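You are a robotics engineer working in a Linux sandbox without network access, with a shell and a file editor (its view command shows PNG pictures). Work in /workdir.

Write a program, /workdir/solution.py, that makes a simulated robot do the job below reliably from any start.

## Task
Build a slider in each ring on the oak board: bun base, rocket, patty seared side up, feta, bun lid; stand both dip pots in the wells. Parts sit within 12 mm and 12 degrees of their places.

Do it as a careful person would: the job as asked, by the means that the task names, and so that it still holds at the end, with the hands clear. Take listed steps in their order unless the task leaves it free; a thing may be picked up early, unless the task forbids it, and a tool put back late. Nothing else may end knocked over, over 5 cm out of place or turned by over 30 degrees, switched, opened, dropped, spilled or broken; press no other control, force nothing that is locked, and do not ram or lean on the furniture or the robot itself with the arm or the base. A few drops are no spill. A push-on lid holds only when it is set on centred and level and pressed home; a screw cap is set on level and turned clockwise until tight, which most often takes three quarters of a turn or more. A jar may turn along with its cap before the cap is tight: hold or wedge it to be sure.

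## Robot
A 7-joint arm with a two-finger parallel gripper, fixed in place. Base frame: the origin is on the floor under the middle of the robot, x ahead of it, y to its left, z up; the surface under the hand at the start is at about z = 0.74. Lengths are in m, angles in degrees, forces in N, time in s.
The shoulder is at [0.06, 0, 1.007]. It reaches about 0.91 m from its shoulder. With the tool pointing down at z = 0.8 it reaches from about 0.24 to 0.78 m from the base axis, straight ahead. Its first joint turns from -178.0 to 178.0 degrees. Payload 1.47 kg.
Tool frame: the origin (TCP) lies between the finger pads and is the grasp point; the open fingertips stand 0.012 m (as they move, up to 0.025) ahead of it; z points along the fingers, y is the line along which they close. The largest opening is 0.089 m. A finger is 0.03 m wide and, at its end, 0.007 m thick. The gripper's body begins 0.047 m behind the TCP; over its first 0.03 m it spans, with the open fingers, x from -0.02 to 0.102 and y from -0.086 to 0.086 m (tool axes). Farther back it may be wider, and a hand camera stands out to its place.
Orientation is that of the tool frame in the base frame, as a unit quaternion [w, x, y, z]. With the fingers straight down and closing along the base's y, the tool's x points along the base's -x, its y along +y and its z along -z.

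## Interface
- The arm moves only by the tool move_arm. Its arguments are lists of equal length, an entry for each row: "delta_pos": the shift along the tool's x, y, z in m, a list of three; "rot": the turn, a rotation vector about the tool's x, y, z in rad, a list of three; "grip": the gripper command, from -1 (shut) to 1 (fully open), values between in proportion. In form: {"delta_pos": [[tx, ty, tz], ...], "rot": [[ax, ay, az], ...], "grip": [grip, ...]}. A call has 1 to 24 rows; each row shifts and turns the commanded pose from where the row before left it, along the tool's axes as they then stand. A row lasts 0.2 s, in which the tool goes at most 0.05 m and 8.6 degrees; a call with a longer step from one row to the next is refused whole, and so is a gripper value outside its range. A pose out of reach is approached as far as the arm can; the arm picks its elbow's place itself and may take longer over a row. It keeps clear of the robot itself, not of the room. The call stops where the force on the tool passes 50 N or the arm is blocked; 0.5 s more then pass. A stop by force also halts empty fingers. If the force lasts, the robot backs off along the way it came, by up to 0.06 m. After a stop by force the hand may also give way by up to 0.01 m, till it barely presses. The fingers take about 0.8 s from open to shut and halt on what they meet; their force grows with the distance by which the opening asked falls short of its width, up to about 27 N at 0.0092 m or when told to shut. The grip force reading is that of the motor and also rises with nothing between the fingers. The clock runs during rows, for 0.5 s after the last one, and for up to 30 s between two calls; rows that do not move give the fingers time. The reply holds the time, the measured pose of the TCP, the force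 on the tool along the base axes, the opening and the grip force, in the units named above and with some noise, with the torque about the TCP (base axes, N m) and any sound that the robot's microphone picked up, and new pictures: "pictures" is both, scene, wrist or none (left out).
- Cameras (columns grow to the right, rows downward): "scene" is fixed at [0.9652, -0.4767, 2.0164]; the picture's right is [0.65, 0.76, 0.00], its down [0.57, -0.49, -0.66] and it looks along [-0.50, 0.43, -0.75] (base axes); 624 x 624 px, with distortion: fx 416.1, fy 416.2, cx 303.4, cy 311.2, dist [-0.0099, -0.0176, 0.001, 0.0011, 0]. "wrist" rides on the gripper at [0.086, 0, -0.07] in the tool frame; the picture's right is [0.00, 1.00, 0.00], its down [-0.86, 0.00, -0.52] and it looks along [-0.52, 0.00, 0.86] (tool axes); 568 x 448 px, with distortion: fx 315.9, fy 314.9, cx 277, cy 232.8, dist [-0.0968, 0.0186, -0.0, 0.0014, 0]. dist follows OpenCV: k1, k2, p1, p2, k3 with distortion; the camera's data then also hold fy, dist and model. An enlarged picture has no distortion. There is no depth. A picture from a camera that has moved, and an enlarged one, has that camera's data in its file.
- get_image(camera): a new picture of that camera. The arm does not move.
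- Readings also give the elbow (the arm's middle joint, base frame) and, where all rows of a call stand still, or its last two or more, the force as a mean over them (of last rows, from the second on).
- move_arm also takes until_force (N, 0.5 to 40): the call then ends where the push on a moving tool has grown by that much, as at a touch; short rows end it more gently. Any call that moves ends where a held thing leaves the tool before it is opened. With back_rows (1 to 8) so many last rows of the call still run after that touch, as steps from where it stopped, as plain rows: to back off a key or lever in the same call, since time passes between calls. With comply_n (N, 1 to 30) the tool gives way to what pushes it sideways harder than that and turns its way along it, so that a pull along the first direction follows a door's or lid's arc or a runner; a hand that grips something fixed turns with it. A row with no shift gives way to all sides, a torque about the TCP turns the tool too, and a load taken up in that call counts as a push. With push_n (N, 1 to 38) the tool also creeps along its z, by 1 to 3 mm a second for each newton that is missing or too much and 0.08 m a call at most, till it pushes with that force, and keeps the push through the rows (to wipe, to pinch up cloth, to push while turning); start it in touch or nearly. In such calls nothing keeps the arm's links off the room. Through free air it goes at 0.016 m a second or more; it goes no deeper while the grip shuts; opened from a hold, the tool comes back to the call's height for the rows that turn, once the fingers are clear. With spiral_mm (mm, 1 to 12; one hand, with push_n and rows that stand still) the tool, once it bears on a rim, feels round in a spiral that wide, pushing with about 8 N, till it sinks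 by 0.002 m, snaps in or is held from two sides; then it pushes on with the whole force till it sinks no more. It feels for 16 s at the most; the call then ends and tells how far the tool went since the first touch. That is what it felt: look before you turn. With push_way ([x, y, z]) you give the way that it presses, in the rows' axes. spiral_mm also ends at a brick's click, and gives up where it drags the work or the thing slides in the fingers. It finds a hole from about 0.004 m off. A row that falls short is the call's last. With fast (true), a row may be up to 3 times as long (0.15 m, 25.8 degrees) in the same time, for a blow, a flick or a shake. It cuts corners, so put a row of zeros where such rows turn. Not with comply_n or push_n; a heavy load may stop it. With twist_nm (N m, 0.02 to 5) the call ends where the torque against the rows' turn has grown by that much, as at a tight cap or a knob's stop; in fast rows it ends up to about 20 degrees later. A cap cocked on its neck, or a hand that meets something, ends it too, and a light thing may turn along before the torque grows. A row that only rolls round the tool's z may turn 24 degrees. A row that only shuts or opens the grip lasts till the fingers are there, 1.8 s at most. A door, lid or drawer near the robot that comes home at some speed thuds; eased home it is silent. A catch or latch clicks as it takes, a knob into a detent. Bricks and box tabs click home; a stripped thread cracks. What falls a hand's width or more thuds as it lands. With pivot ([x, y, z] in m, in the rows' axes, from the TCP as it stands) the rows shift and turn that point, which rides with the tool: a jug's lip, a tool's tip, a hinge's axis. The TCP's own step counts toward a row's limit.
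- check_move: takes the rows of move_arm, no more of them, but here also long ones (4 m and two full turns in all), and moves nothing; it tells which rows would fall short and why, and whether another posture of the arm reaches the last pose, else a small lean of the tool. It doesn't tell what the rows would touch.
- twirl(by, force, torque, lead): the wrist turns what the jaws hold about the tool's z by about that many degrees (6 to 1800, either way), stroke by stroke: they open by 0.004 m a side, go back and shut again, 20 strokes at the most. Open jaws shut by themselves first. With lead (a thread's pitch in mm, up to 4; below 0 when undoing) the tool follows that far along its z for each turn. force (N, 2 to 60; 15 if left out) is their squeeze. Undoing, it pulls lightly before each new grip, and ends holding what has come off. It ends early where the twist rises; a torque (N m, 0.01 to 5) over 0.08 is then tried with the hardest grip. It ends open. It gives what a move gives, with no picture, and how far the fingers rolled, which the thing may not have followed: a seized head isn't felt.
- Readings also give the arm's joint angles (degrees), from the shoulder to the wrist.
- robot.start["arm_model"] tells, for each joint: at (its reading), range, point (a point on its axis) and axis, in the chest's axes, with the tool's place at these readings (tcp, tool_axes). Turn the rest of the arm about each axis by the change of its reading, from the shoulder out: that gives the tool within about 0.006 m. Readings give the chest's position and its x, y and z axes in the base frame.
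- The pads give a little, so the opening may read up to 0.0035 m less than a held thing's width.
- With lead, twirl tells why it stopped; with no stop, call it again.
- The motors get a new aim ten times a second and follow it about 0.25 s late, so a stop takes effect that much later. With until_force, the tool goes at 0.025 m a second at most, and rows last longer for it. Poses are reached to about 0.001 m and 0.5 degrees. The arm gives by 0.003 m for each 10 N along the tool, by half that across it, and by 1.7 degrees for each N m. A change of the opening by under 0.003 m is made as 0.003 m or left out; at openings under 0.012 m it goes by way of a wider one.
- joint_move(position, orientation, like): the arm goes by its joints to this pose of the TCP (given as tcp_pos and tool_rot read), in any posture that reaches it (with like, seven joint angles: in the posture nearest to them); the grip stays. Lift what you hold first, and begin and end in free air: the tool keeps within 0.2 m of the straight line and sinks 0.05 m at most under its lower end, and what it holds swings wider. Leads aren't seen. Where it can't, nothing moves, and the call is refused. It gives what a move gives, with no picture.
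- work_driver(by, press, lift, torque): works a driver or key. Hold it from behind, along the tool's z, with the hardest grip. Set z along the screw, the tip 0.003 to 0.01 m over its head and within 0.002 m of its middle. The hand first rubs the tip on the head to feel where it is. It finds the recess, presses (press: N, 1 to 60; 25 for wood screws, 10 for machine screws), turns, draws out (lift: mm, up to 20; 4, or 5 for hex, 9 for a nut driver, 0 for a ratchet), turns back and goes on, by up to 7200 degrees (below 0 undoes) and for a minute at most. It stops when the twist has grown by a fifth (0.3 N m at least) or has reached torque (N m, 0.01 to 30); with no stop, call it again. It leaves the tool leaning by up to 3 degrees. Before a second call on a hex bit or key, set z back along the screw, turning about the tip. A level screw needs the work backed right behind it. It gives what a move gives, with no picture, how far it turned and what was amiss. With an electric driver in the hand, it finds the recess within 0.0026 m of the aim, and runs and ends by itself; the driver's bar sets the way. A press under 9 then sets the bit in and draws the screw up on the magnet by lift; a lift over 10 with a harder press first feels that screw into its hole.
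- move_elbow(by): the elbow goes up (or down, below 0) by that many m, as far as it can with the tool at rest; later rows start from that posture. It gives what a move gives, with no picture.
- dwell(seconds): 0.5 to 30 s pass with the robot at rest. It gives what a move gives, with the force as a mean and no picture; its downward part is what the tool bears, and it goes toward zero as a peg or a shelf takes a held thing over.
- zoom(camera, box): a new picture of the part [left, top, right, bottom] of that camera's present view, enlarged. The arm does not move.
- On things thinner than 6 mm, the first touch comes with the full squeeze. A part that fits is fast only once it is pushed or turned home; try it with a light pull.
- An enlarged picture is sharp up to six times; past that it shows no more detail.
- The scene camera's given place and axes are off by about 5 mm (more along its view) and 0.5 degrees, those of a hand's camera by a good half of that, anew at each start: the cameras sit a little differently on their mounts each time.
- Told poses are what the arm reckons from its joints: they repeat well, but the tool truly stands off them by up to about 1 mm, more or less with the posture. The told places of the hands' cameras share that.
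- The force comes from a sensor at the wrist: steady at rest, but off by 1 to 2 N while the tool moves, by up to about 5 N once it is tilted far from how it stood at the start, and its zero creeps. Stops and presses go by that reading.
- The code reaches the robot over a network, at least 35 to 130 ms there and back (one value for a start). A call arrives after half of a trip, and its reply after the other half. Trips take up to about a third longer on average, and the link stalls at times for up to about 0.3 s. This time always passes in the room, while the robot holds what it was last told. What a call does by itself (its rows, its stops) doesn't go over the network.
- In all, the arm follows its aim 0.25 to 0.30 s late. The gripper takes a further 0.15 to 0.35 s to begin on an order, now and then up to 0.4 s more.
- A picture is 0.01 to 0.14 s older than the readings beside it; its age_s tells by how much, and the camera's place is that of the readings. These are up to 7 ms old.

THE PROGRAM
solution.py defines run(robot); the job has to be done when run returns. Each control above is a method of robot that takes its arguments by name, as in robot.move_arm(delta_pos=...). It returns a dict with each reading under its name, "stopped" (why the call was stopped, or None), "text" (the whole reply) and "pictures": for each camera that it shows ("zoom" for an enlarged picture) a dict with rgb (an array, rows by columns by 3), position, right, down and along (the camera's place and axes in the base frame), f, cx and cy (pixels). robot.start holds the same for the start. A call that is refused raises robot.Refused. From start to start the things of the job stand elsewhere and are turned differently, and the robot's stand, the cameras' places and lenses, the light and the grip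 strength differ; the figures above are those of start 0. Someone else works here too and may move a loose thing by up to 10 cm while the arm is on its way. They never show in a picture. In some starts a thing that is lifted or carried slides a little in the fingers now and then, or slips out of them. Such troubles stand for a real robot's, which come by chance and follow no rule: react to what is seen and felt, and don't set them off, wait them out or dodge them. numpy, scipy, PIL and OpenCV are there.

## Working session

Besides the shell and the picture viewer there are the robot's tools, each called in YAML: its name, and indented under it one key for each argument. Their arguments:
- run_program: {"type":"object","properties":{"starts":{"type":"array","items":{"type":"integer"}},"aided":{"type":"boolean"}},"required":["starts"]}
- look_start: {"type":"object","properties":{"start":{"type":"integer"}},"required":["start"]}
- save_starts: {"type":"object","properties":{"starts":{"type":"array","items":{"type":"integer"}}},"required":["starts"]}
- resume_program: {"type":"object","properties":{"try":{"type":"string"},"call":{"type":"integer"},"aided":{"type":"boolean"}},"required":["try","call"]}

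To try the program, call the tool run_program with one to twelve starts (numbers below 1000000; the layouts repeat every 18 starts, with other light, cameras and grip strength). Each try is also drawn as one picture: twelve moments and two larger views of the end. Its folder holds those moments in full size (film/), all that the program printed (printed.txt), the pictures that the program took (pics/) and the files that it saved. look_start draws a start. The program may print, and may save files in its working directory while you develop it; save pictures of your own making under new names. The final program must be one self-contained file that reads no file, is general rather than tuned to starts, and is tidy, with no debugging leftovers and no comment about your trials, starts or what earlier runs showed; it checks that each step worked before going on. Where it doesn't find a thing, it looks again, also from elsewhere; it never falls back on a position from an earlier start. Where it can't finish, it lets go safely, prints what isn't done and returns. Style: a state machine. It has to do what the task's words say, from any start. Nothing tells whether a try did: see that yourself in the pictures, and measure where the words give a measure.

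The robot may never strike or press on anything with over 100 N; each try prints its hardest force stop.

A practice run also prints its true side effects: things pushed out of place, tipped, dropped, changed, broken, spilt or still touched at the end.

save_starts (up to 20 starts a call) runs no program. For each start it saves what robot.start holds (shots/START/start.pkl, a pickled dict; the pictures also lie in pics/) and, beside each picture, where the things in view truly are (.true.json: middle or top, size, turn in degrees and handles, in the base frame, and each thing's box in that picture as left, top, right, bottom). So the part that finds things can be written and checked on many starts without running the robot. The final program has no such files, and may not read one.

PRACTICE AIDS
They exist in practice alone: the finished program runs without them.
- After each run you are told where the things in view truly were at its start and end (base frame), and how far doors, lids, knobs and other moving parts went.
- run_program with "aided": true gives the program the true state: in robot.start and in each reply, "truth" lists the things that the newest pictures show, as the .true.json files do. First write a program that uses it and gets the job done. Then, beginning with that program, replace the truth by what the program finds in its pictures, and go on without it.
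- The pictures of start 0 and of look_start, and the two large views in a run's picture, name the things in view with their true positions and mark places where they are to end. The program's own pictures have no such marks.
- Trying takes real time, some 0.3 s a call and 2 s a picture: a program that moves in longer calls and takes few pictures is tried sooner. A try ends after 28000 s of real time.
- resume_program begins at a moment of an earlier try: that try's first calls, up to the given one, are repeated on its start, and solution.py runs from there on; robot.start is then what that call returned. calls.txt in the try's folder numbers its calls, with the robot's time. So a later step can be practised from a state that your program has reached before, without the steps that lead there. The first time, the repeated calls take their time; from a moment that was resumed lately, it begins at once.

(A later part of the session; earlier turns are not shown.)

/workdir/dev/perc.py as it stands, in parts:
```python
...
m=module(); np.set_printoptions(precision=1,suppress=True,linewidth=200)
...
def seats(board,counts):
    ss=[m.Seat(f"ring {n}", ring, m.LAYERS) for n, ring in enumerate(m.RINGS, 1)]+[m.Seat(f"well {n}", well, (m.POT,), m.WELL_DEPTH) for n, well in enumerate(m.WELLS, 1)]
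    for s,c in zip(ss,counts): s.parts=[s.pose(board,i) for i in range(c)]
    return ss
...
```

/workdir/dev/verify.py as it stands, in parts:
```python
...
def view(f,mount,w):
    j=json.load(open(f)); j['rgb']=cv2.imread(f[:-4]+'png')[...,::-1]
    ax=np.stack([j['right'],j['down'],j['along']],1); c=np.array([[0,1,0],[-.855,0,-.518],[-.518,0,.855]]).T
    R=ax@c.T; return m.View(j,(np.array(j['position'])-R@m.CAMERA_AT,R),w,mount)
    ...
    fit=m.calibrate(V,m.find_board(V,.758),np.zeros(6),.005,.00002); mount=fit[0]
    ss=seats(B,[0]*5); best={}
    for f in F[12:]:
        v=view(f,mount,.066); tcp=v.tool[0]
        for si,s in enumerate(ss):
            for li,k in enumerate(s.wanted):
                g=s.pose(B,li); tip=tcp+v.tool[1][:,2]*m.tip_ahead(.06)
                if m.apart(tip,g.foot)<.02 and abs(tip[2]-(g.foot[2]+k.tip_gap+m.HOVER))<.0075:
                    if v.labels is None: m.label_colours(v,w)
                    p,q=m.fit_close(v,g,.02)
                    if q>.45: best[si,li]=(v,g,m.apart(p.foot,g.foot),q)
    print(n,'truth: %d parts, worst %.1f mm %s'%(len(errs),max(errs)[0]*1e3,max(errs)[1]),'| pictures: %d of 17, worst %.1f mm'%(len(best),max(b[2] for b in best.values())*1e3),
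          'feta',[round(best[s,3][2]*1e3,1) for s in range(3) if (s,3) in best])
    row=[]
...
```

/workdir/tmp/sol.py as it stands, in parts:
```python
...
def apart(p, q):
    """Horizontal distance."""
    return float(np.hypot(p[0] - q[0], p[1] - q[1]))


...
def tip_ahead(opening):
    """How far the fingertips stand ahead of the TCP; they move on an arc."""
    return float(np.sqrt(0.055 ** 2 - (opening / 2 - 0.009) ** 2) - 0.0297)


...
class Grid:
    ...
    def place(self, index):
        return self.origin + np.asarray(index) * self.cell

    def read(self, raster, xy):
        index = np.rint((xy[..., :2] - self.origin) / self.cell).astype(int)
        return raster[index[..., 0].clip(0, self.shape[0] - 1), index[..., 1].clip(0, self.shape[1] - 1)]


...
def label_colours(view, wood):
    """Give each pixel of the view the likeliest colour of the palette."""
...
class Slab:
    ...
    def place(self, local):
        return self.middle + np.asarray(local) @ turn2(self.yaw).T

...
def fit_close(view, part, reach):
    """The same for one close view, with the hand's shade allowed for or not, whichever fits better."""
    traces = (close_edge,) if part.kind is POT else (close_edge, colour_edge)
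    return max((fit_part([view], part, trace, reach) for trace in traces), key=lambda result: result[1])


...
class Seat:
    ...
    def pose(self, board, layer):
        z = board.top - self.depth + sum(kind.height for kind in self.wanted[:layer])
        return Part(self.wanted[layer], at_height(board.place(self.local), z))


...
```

View /workdir/tmp/m1.png

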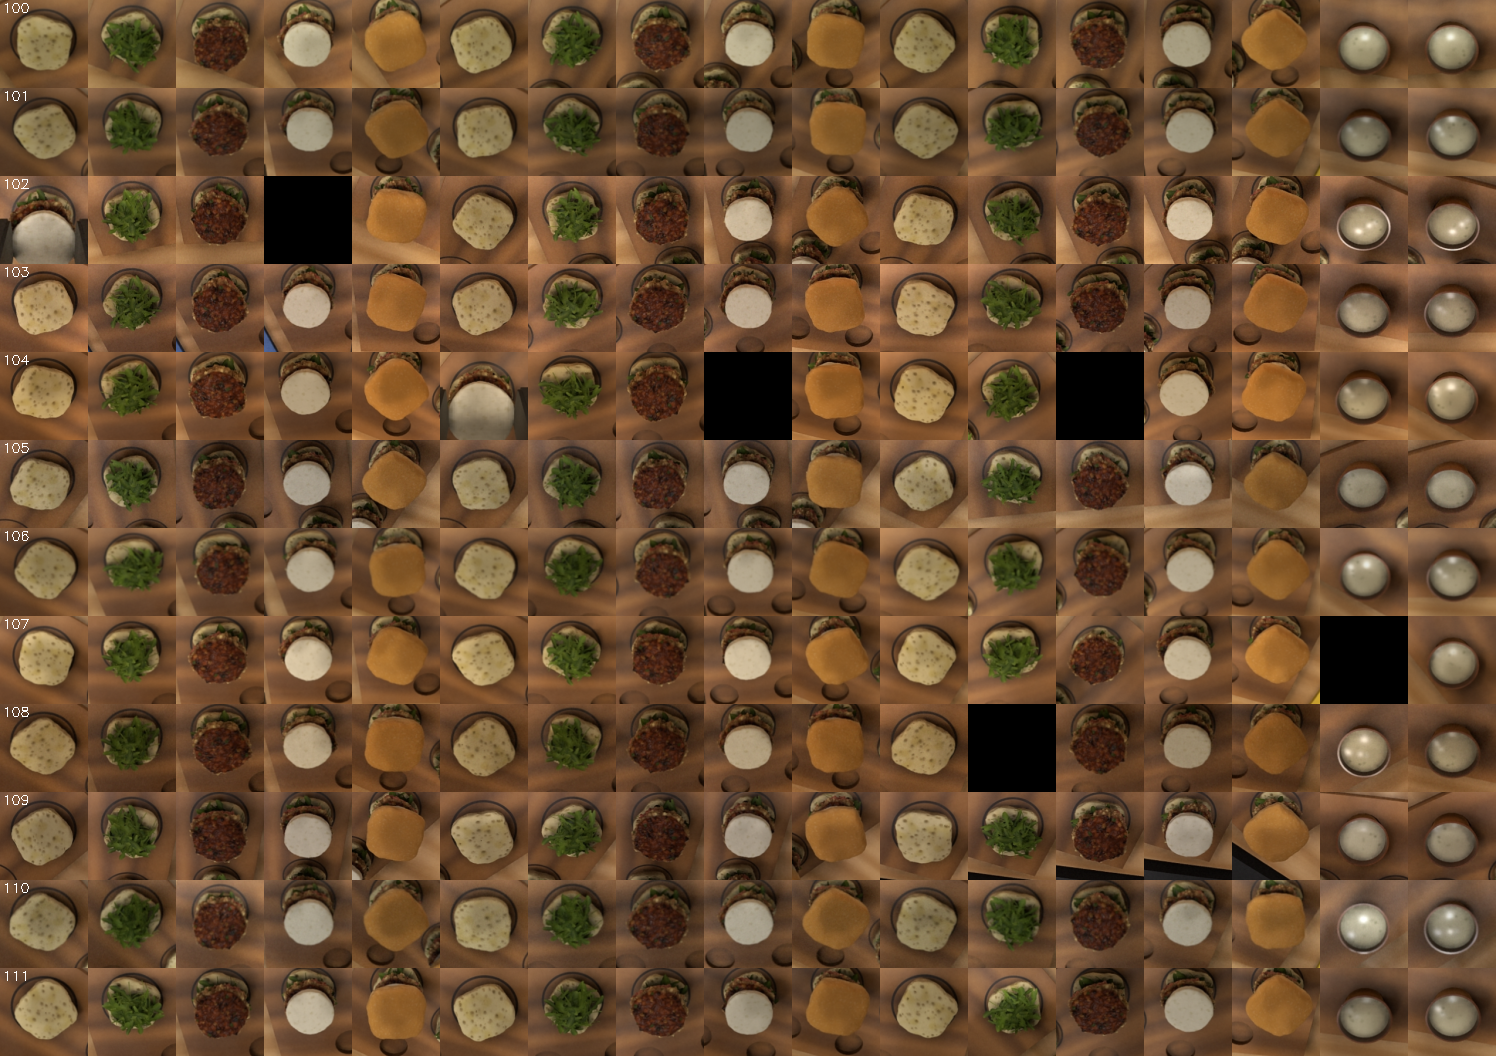

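```bash
cd /workdir && python3 - <<'EOF'
s=open('dev/verify.py').read()
a=s.index("    ss=seats(B"); b=s.index("    print(n,")
s=s[:a]+'''    ss=seats(B,[0]*5); best={}
    calls=[c.split()[-1] for c in open('runs/%s_start%s/calls.txt'%(run,n)).read().splitlines()]
    gi=[i for i,c in enumerate(calls) if c=='get_image']; assert len(gi)==len(F),(len(gi),len(F))
    last=None; count=[0]*5
    for f in F[12:]:
        v=view(f,mount,.066); tip=v.tool[0]+v.tool[1][:,2]*m.tip_ahead(.06)
        si=next((i for i,s in enumerate(ss) if m.apart(tip,B.place(s.local))<.025 and tip[2]<.90),None)
        if si is not None and last and last[0]==si and tip[2]-last[1]>.03:
            li=count[si]; count[si]+=1; g=ss[si].pose(B,li); m.label_colours(v,w); p,q=m.fit_close(v,g,.02)
            best[si,li]=(v,g,m.apart(p.foot,g.foot),q)
        last=(si,tip[2]) if si is not None else None
'''+s[b:]
s=s.replace("'feta',[round","'least fit %.2f'%min(b[3] for b in best.values()),'feta',[round")
open('dev/verify.py','w').write(s)
EOF
python3 dev/verify.py 042
```

```text
100 truth: 14 parts, worst 2.6 mm rocket | pictures: 17 of 17, worst 2.9 mm least fit 0.67 feta [1.5, 0.9, 1.9]
101 truth: 13 parts, worst 2.4 mm lid | pictures: 17 of 17, worst 2.6 mm least fit 0.67 feta [2.2, 1.3, 1.1]
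102 truth: 13 parts, worst 1.8 mm rocket | pictures: 17 of 17, worst 2.9 mm least fit 0.67 feta [1.0, 0.4, 1.4]
103 truth: 13 parts, worst 2.7 mm lid | pictures: 17 of 17, worst 3.2 mm least fit 0.70 feta [1.7, 0.6, 1.0]
104 truth: 13 parts, worst 2.9 mm base | pictures: 17 of 17, worst 4.1 mm least fit 0.69 feta [3.9, 4.1, 3.9]
105 truth: 11 parts, worst 1.7 mm rocket | pictures: 17 of 17, worst 4.1 mm least fit 0.67 feta [1.3, 1.6, 1.1]
106 truth: 10 parts, worst 2.1 mm base | pictures: 17 of 17, worst 6.0 mm least fit 0.66 feta [2.4, 2.3, 2.1]
107 truth: 13 parts, worst 2.1 mm patty | pictures: 17 of 17, worst 3.3 mm least fit 0.63 feta [0.3, 1.0, 1.3]
108 truth: 12 parts, worst 2.1 mm base | pictures: 17 of 17, worst 2.4 mm least fit 0.60 feta [1.4, 0.5, 1.0]
109 truth: 15 parts, worst 2.7 mm rocket | pictures: 17 of 17, worst 3.5 mm least fit 0.67 feta [1.1, 0.6, 1.2]
110 truth: 12 parts, worst 2.8 mm rocket | pictures: 17 of 17, worst 2.4 mm least fit 0.65 feta [0.8, 1.1, 0.9]
111 truth: 12 parts, worst 3.7 mm lid | pictures: 17 of 17, worst 4.7 mm least fit 0.67 feta [2.1, 1.5, 1.8]
```

View /workdir/tmp/m1.png

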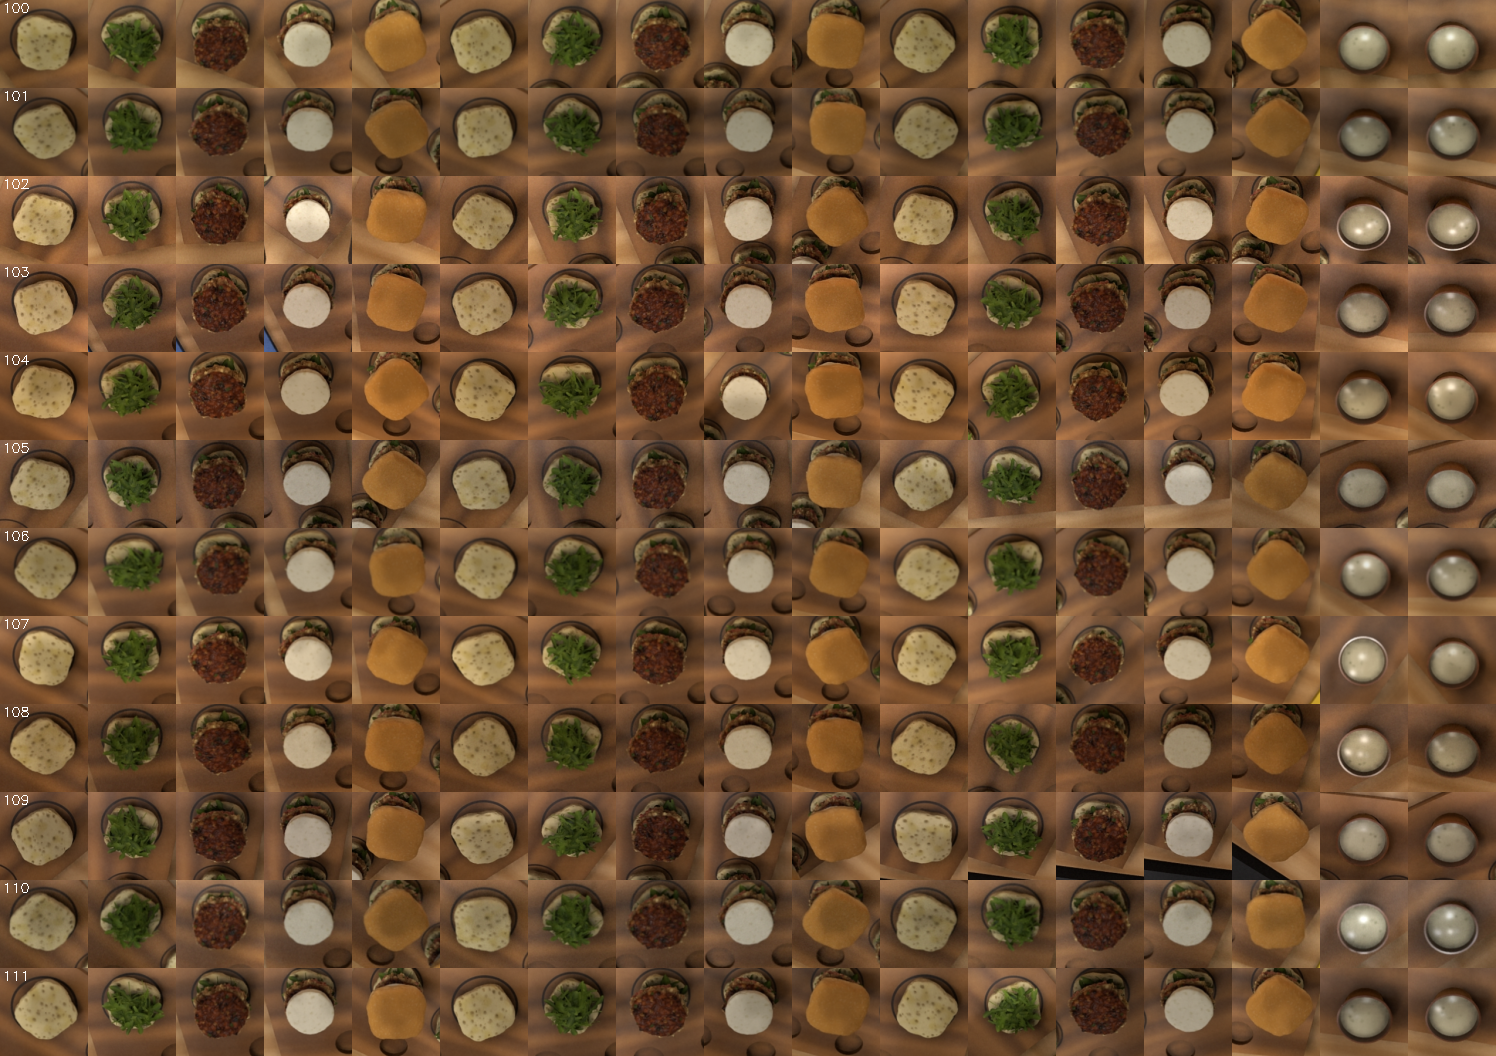

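run_program:
  starts: [112,113,114,115,116,117]

```text
start 112: the program ran to its end; ended at 664 s after 343 calls; force stops 0; side effects: none; picture: runs/043_start112/film.png
truly, at the start (base frame, m): oak tasting board middle [0.597, -0.09, 0.749], turned -90.0 degrees; bun base middle [0.507, 0.224, 0.756], turned -178.0 degrees; bun base middle [0.415, 0.35, 0.748], turned 87.0 degrees; bun base middle [0.59, 0.234, 0.756], turned -176.0 degrees; rocket tuft middle [0.497, -0.295, 0.753], turned 127.0 degrees; rocket tuft middle [0.388, -0.3, 0.745], turned 118.0 degrees; rocket tuft middle [0.759, -0.349, 0.745], turned 25.0 degrees; goat patty middle [0.67, -0.314, 0.757], turned -41.0 degrees; bun lid middle [0.369, 0.151, 0.757], turned -39.0 degrees; bun lid middle [0.504, 0.147, 0.759], turned -143.0 degrees; bun lid middle [0.59, 0.347, 0.751], turned 103.0 degrees; dip pot middle [0.675, 0.256, 0.766], turned 79.0 degrees; dip pot middle [0.734, 0.165, 0.762], turned -133.0 degrees; bun board middle [0.547, 0.19, 0.744], turned -90.0 degrees
truly, at the end (base frame, m): oak tasting board middle [0.597, -0.09, 0.749], turned -90.0 degrees; bun base middle [0.632, -0.09, 0.766], turned 146.0 degrees; bun base middle [0.631, -0.186, 0.766], turned 165.0 degrees; rocket tuft middle [0.634, -0.09, 0.779], turned 124.0 degrees; rocket tuft middle [0.634, -0.183, 0.779], turned -7.0 degrees; goat patty middle [0.631, -0.185, 0.793], turned -169.0 degrees; goat patty middle [0.631, -0.089, 0.793], turned 126.0 degrees; goat patty middle [0.634, 0.006, 0.793], turned -35.0 degrees; bun lid middle [0.632, -0.089, 0.823], turned 97.0 degrees; bun lid middle [0.633, -0.185, 0.823], turned -161.0 degrees; bun lid middle [0.632, 0.005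, 0.823], turned 91.0 degrees; dip pot middle [0.551, -0.042, 0.767], turned 72.0 degrees; dip pot middle [0.551, -0.137, 0.767], turned 18.0 degrees; bun board middle [0.547, 0.19, 0.744], turned -90.0 degrees
truly, parts that move: brown carton back bottom flap turns from 90 (shut) to 0 (open) degrees: 0 at the start, 0 to 0 on the way, 0 at the end; brown carton right bottom flap turns from 90 (shut) to 0 (open) degrees: -0 at the start, -0 to -0 on the way, -0 at the end; brown carton back wall turns from 90 (shut) to 0 (open) degrees: 178 at the start, 178 to 178 on the way, 178 at the end; brown carton left bottom flap turns from 90 (shut) to 0 (open) degrees: 0 at the start, 0 to 0 on the way, 0 at the end; brown carton front bottom flap turns from 90 (shut) to 0 (open) degrees: 0 at the start, 0 to 0 on the way, 0 at the end; brown carton back top flap turns from 90 (shut) to 0 (open) degrees: 0 at the start, 0 to 0 on the way, 0 at the end; brown carton left top flap turns from 90 (shut) to 0 (open) degrees: 0 at the start, 0 to 0 on the way, 0 at the end
All three sliders and both pots are in place.

start 113: the program ran to its end; ended at 610 s after 327 calls; force stops 0; side effects: none; picture: runs/043_start113/film.png
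truly, at the start (base frame, m): oak tasting board middle [0.497, 0.06, 0.749], turned -90.0 degrees; bun base middle [0.293, 0.377, 0.756], turned 30.0 degrees; bun base middle [0.389, 0.348, 0.756], turned -90.0 degrees; bun base middle [0.49, 0.384, 0.756], turned -176.0 degrees; rocket tuft middle [0.362, -0.137, 0.753], turned -48.0 degrees; rocket tuft middle [0.452, -0.173, 0.753], turned 137.0 degrees; rocket tuft middle [0.538, -0.173, 0.753], turned -176.0 degrees; goat patty middle [0.303, -0.259, 0.753], turned 125.0 degrees; goat patty middle [0.452, -0.26, 0.757], turned -163.0 degrees; goat patty middle [0.646, -0.142, 0.749], turned 131.0 degrees; feta slice middle [0.366, -0.347, 0.753], turned -150.0 degrees; feta slice middle [0.452, -0.347, 0.753], turned -103.0 degrees; feta slice middle [0.524, -0.297, 0.753], turned -79.0 degrees; bun lid middle [0.318, 0.297, 0.759], turned 170.0 degrees; bun lid middle [0.335, 0.496, 0.751], turned 122.0 degrees; bun lid middle [0.49, 0.297, 0.759], turned -96.0 degrees
truly, at the end (base frame, m): oak tasting board middle [0.497, 0.06, 0.749], turned -90.0 degrees; bun base middle [0.534, 0.155, 0.766], turned 10.0 degrees; bun base middle [0.532, -0.036, 0.766], turned -120.0 degrees; bun base middle [0.531, 0.059, 0.766], turned 169.0 degrees; rocket tuft middle [0.531, 0.154, 0.779], turned -26.0 degrees; rocket tuft middle [0.532, 0.06, 0.779], turned 150.0 degrees; goat patty middle [0.53, -0.035, 0.793], turned 118.0 degrees; goat patty middle [0.531, 0.06, 0.793], turned -143.0 degrees; goat patty middle [0.531, 0.155, 0.793], turned 142.0 degrees; bun lid middle [0.533, 0.059, 0.823], turned 148.0 degrees; bun lid middle [0.532, 0.155, 0.823], turned 99.0 degrees; bun lid middle [0.533, -0.036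, 0.823], turned -117.0 degrees; dip pot middle [0.45, 0.109, 0.767], turned -49.0 degrees; dip pot middle [0.451, 0.013, 0.767], turned -165.0 degrees
All three sliders and both pots are in place.

start 114: the program ran to its end; ended at 736 s after 414 calls; force stops 0; side effects: none; picture: runs/043_start114/film.png
truly, at the start (base frame, m): oak tasting board middle [0.441, 0.019, 0.749], turned -85.0 degrees; bun base middle [0.24, 0.305, 0.756], turned 9.0 degrees; bun base middle [0.259, 0.461, 0.748], turned -116.0 degrees; bun base middle [0.43, 0.351, 0.756], turned -174.0 degrees; rocket tuft middle [0.246, -0.141, 0.745], turned 107.0 degrees; rocket tuft middle [0.425, -0.225, 0.753], turned -133.0 degrees; rocket tuft middle [0.534, -0.211, 0.753], turned 45.0 degrees; goat patty middle [0.307, -0.261, 0.757], turned -38.0 degrees; goat patty middle [0.402, -0.31, 0.757], turned -163.0 degrees; goat patty middle [0.667, -0.183, 0.749], turned -16.0 degrees; feta slice middle [0.478, -0.391, 0.753], turned 164.0 degrees; feta slice middle [0.402, -0.397, 0.753], turned -103.0 degrees; feta slice middle [0.227, -0.31, 0.745], turned 19.0 degrees; bun lid middle [0.326, 0.367, 0.759], turned -2.0 degrees; bun lid middle [0.343, 0.281, 0.759], turned 173.0 degrees; bun lid middle [0.433, 0.264, 0.759], turned -94.0 degrees
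truly, at the end (base frame, m): oak tasting board middle [0.441, 0.019, 0.749], turned -85.0 degrees; bun base middle [0.477, 0.022, 0.766], turned -21.0 degrees; bun base middle [0.466, 0.116, 0.766], turned -147.0 degrees; bun base middle [0.483, -0.073, 0.766], turned 152.0 degrees; rocket tuft middle [0.483, -0.073, 0.779], turned 115.0 degrees; rocket tuft middle [0.465, 0.117, 0.779], turned -106.0 degrees; rocket tuft middle [0.478, 0.021, 0.779], turned 39.0 degrees; goat patty middle [0.476, 0.021, 0.793], turned -7.0 degrees; goat patty middle [0.485, -0.073, 0.793], turned -150.0 degrees; goat patty middle [0.467, 0.117, 0.793], turned -3.0 degrees; bun lid middle [0.467, 0.117, 0.823], turned -20.0 degrees; bun lid middle [0.477, 0.023, 0.823], turned 152.0 degrees; bun lid middle [0.484, -0.073, 0.823], turned 161.0 degrees; dip pot middle [0.39, 0.063, 0.767], turned 58.0 degrees; dip pot middle [0.398, -0.032, 0.767], turned -28.0 degrees
A bun base has slipped out of the fingers.
A bun lid has slipped out of the fingers.
All three sliders and both pots are in place.

start 115: the program ran to its end; ended at 715 s after 381 calls; force stops 0; side effects: none; picture: runs/043_start115/film.png
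truly, at the start (base frame, m): oak tasting board middle [0.559, -0.111, 0.749], turned -16.0 degrees; bun base middle [0.372, 0.219, 0.756], turned 4.0 degrees; bun base middle [0.358, 0.363, 0.748], turned 47.0 degrees; bun base middle [0.526, 0.258, 0.756], turned 74.0 degrees; rocket tuft middle [0.351, -0.298, 0.749], turned -179.0 degrees; rocket tuft middle [0.435, -0.326, 0.753], turned -176.0 degrees; rocket tuft middle [0.608, -0.399, 0.753], turned 50.0 degrees; goat patty middle [0.357, -0.374, 0.754], turned 62.0 degrees; goat patty middle [0.455, -0.421, 0.757], turned 80.0 degrees; goat patty middle [0.77, -0.33, 0.749], turned 170.0 degrees; feta slice middle [0.38, -0.467, 0.753], turned 75.0 degrees; feta slice middle [0.502, -0.497, 0.753], turned -103.0 degrees; feta slice middle [0.647, -0.499, 0.75], turned 179.0 degrees; bun lid middle [0.368, 0.147, 0.759], turned 170.0 degrees; bun lid middle [0.454, 0.147, 0.759], turned -143.0 degrees; bun lid middle [0.54, 0.147, 0.759], turned -96.0 degrees
truly, at the end (base frame, m): oak tasting board middle [0.559, -0.111, 0.749], turned -16.0 degrees; bun base middle [0.568, -0.077, 0.766], turned -30.0 degrees; bun base middle [0.477, -0.052, 0.766], turned 8.0 degrees; bun base middle [0.659, -0.102, 0.766], turned 55.0 degrees; rocket tuft middle [0.565, -0.075, 0.779], turned -162.0 degrees; rocket tuft middle [0.658, -0.1, 0.779], turned -165.0 degrees; rocket tuft middle [0.478, -0.05, 0.779], turned 58.0 degrees; goat patty middle [0.567, -0.078, 0.793], turned 54.0 degrees; goat patty middle [0.659, -0.102, 0.793], turned 99.0 degrees; goat patty middle [0.478, -0.051, 0.793], turned 128.0 degrees; bun lid middle [0.478, -0.051, 0.823], turned 157.0 degrees; bun lid middle [0.568, -0.077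, 0.823], turned -154.0 degrees; bun lid middle [0.662, -0.101, 0.823], turned -102.0 degrees; dip pot middle [0.502, -0.142, 0.767], turned -98.0 degrees; dip pot middle [0.592, -0.169, 0.767], turned -82.0 degrees; bun board middle [0.497, 0.19, 0.744], turned -90.0 degrees
A bun lid has slipped out of the fingers.
All three sliders and both pots are in place.

start 116: the program ran to its end; ended at 615 s after 338 calls; force stops 0; side effects: none; picture: runs/043_start116/film.png
truly, at the start (base frame, m): oak tasting board middle [0.498, -0.023, 0.749], turned -90.0 degrees; bun base middle [0.318, 0.284, 0.756], turned 90.0 degrees; bun base middle [0.404, 0.284, 0.756], turned 137.0 degrees; bun base middle [0.49, 0.284, 0.756], turned -176.0 degrees; rocket tuft middle [0.318, -0.206, 0.745], turned -138.0 degrees; rocket tuft middle [0.49, -0.267, 0.753], turned -148.0 degrees; rocket tuft middle [0.713, -0.204, 0.745], turned 167.0 degrees; goat patty middle [0.295, -0.307, 0.753], turned -45.0 degrees; goat patty middle [0.444, -0.368, 0.757], turned -163.0 degrees; goat patty middle [0.652, -0.358, 0.749], turned -121.0 degrees; feta slice middle [0.358, -0.455, 0.753], turned -150.0 degrees; feta slice middle [0.444, -0.455, 0.753], turned -103.0 degrees; feta slice middle [0.568, -0.452, 0.753], turned 37.0 degrees; bun lid middle [0.318, 0.197, 0.759], turned 170.0 degrees; bun lid middle [0.461, 0.196, 0.759], turned -123.0 degrees; bun lid middle [0.395, 0.408, 0.751], turned 15.0 degrees
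truly, at the end (base frame, m): oak tasting board middle [0.498, -0.023, 0.749], turned -90.0 degrees; bun base middle [0.533, 0.072, 0.766], turned 73.0 degrees; bun base middle [0.533, -0.024, 0.766], turned 115.0 degrees; bun base middle [0.532, -0.119, 0.766], turned 157.0 degrees; goat patty middle [0.534, -0.023, 0.793], turned -47.0 degrees; goat patty middle [0.533, 0.071, 0.793], turned -131.0 degrees; goat patty middle [0.534, -0.119, 0.793], turned -115.0 degrees; bun lid middle [0.534, -0.023, 0.823], turned 152.0 degrees; bun lid middle [0.533, -0.12, 0.823], turned -143.0 degrees; bun lid middle [0.533, 0.072, 0.823], turned -7.0 degrees; dip pot middle [0.452, 0.024, 0.767], turned 109.0 degrees; dip pot middle [0.451, -0.071, 0.767], turned -43.0 degrees
All three sliders and both pots are in place.

start 117: the program ran to its end; ended at 673 s after 370 calls; force stops 0; side effects: none; picture: runs/043_start117/film.png
truly, at the start (base frame, m): oak tasting board middle [0.597, -0.088, 0.749], turned -161.0 degrees; bun base middle [0.392, 0.258, 0.756], turned 42.0 degrees; bun base middle [0.504, 0.234, 0.756], turned 137.0 degrees; bun base middle [0.523, 0.331, 0.748], turned 31.0 degrees; rocket tuft middle [0.479, -0.275, 0.752], turned 11.0 degrees; rocket tuft middle [0.388, -0.265, 0.745], turned -156.0 degrees; rocket tuft middle [0.638, -0.323, 0.753], turned -176.0 degrees; goat patty middle [0.695, -0.45, 0.754], turned 168.0 degrees; goat patty middle [0.515, -0.415, 0.757], turned -172.0 degrees; goat patty middle [0.733, -0.331, 0.749], turned -173.0 degrees; feta slice middle [0.388, -0.436, 0.745], turned -168.0 degrees; feta slice middle [0.552, -0.497, 0.753], turned -103.0 degrees; feta slice middle [0.556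, -0.334, 0.753], turned 12.0 degrees; bun lid middle [0.418, 0.147, 0.759], turned 170.0 degrees; bun lid middle [0.504, 0.147, 0.759], turned -143.0 degrees; bun lid middle [0.59, 0.147, 0.759], turned -96.0 degrees
truly, at the end (base frame, m): oak tasting board middle [0.597, -0.088, 0.749], turned -161.0 degrees; bun base middle [0.698, -0.09, 0.766], turned 17.0 degrees; bun base middle [0.517, -0.15, 0.766], turned 109.0 degrees; bun base middle [0.61, -0.119, 0.766], turned 3.0 degrees; rocket tuft middle [0.7, -0.089, 0.779], turned 69.0 degrees; rocket tuft middle [0.607, -0.12, 0.779], turned -141.0 degrees; rocket tuft middle [0.518, -0.15, 0.779], turned -175.0 degrees; goat patty middle [0.608, -0.121, 0.793], turned -139.0 degrees; goat patty middle [0.699, -0.089, 0.793], turned -158.0 degrees; goat patty middle [0.52, -0.15, 0.793], turned 159.0 degrees; bun lid middle [0.61, -0.12, 0.823], turned 155.0 degrees; bun lid middle [0.699, -0.088, 0.823], turned -151.0 degrees; bun lid middle [0.52, -0.151, 0.823], turned -109.0 degrees; dip pot middle [0.627, -0.028, 0.767], turned -56.0 degrees; dip pot middle [0.537, -0.059, 0.767], turned -177.0 degrees; bun board middle [0.547, 0.19, 0.744], turned -90.0 degrees
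A feta has slipped out of the fingers.
All three sliders and both pots are in place.
```

```bash
cd /workdir && cat > tmp/truth043.txt <<'EOF'
112 B .597 -.09 -90|base .632 -.09 .766;base .631 -.186 .766;rocket .634 -.09 .779;rocket .634 -.183 .779;patty .631 -.185 .793;patty .631 -.089 .793;patty .634 .006 .793;lid .632 -.089 .823;lid .633 -.185 .823;lid .632 .005 .823;pot .551 -.042 .767;pot .551 -.137 .767
113 B .497 .06 -90|base .534 .155 .766;base .532 -.036 .766;base .531 .059 .766;rocket .531 .154 .779;rocket .532 .06 .779;patty .53 -.035 .793;patty .531 .06 .793;patty .531 .155 .793;lid .533 .059 .823;lid .532 .155 .823;lid .533 -.036 .823;pot .45 .109 .767;pot .451 .013 .767
114 B .441 .019 -85|base .477 .022 .766;base .466 .116 .766;base .483 -.073 .766;rocket .483 -.073 .779;rocket .465 .117 .779;rocket .478 .021 .779;patty .476 .021 .793;patty .485 -.073 .793;patty .467 .117 .793;lid .467 .117 .823;lid .477 .023 .823;lid .484 -.073 .823;pot .39 .063 .767;pot .398 -.032 .767
115 B .559 -.111 -16|base .568 -.077 .766;base .477 -.052 .766;base .659 -.102 .766;rocket .565 -.075 .779;rocket .658 -.1 .779;rocket .478 -.05 .779;patty .567 -.078 .793;patty .659 -.102 .793;patty .478 -.051 .793;lid .478 -.051 .823;lid .568 -.077 .823;lid .662 -.101 .823;pot .502 -.142 .767;pot .592 -.169 .767
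116 B .498 -.023 -90|base .533 .072 .766;base .533 -.024 .766;base .532 -.119 .766;patty .534 -.023 .793;patty .533 .071 .793;patty .534 -.119 .793;lid .534 -.023 .823;lid .533 -.12 .823;lid .533 .072 .823;pot .452 .024 .767;pot .451 -.071 .767
117 B .597 -.088 -161|base .698 -.09 .766;base .517 -.15 .766;base .61 -.119 .766;rocket .7 -.089 .779;rocket .607 -.12 .779;rocket .518 -.15 .779;patty .608 -.121 .793;patty .699 -.089 .793;patty .52 -.15 .793;lid .61 -.12 .823;lid .699 -.088 .823;lid .52 -.151 .823;pot .627 -.028 .767;pot .537 -.059 .767
EOF
python3 dev/verify.py 043; cat runs/04[23]_start1*/printed.txt | sort | uniq -c; grep -l slipped runs/04[23]_start1*/printed.txt | wc -l; grep -l "not where" runs/04[23]_start1*/printed.txt | wc -l; md5sum solution.py runs/04[23]_start1{00,17}/solution.py 2>/dev/null; grep -n "#" solution.py | grep -iE "trial|start|run |debug|test"
```

```text
112 truth: 12 parts, worst 2.8 mm rocket | pictures: 17 of 17, worst 3.7 mm least fit 0.70 feta [2.1, 1.6, 2.0]
113 truth: 13 parts, worst 2.0 mm patty | pictures: 17 of 17, worst 2.9 mm least fit 0.66 feta [2.4, 1.7, 2.0]
114 truth: 14 parts, worst 2.6 mm rocket | pictures: 17 of 17, worst 4.6 mm least fit 0.70 feta [1.7, 1.7, 2.4]
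115 truth: 14 parts, worst 4.3 mm rocket | pictures: 17 of 17, worst 3.2 mm least fit 0.63 feta [1.3, 2.0, 1.8]
116 truth: 11 parts, worst 2.0 mm lid | pictures: 17 of 17, worst 5.0 mm least fit 0.70 feta [2.9, 2.2, 2.8]
117 truth: 14 parts, worst 2.6 mm base | pictures: 17 of 17, worst 4.4 mm least fit 0.66 feta [2.8, 3.0, 2.2]
      2 A bun base has slipped out of the fingers.
      2 A bun base is not where it was seen before.
      3 A bun lid has slipped out of the fingers.
      1 A bun lid is not where it was seen before.
      1 A dip pot has slipped out of the fingers.
      4 A feta has slipped out of the fingers.
      1 A patty is not where it was seen before.
     18 All three sliders and both pots are in place.
      1 The board is not where it was.
8
5
d3e40fbed5d4d3bf409589e1c267a3ba  solution.py
d3e40fbed5d4d3bf409589e1c267a3ba  runs/042_start100/solution.py
d3e40fbed5d4d3bf409589e1c267a3ba  runs/043_start117/solution.py
```

View /workdir/tmp/m1.png

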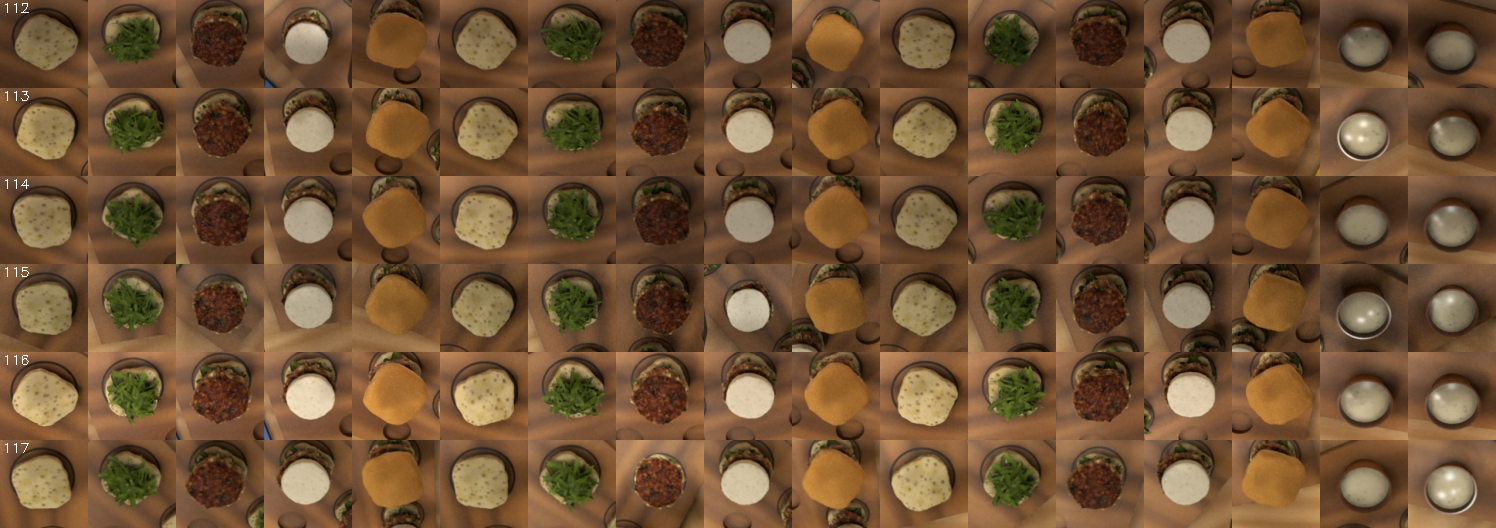

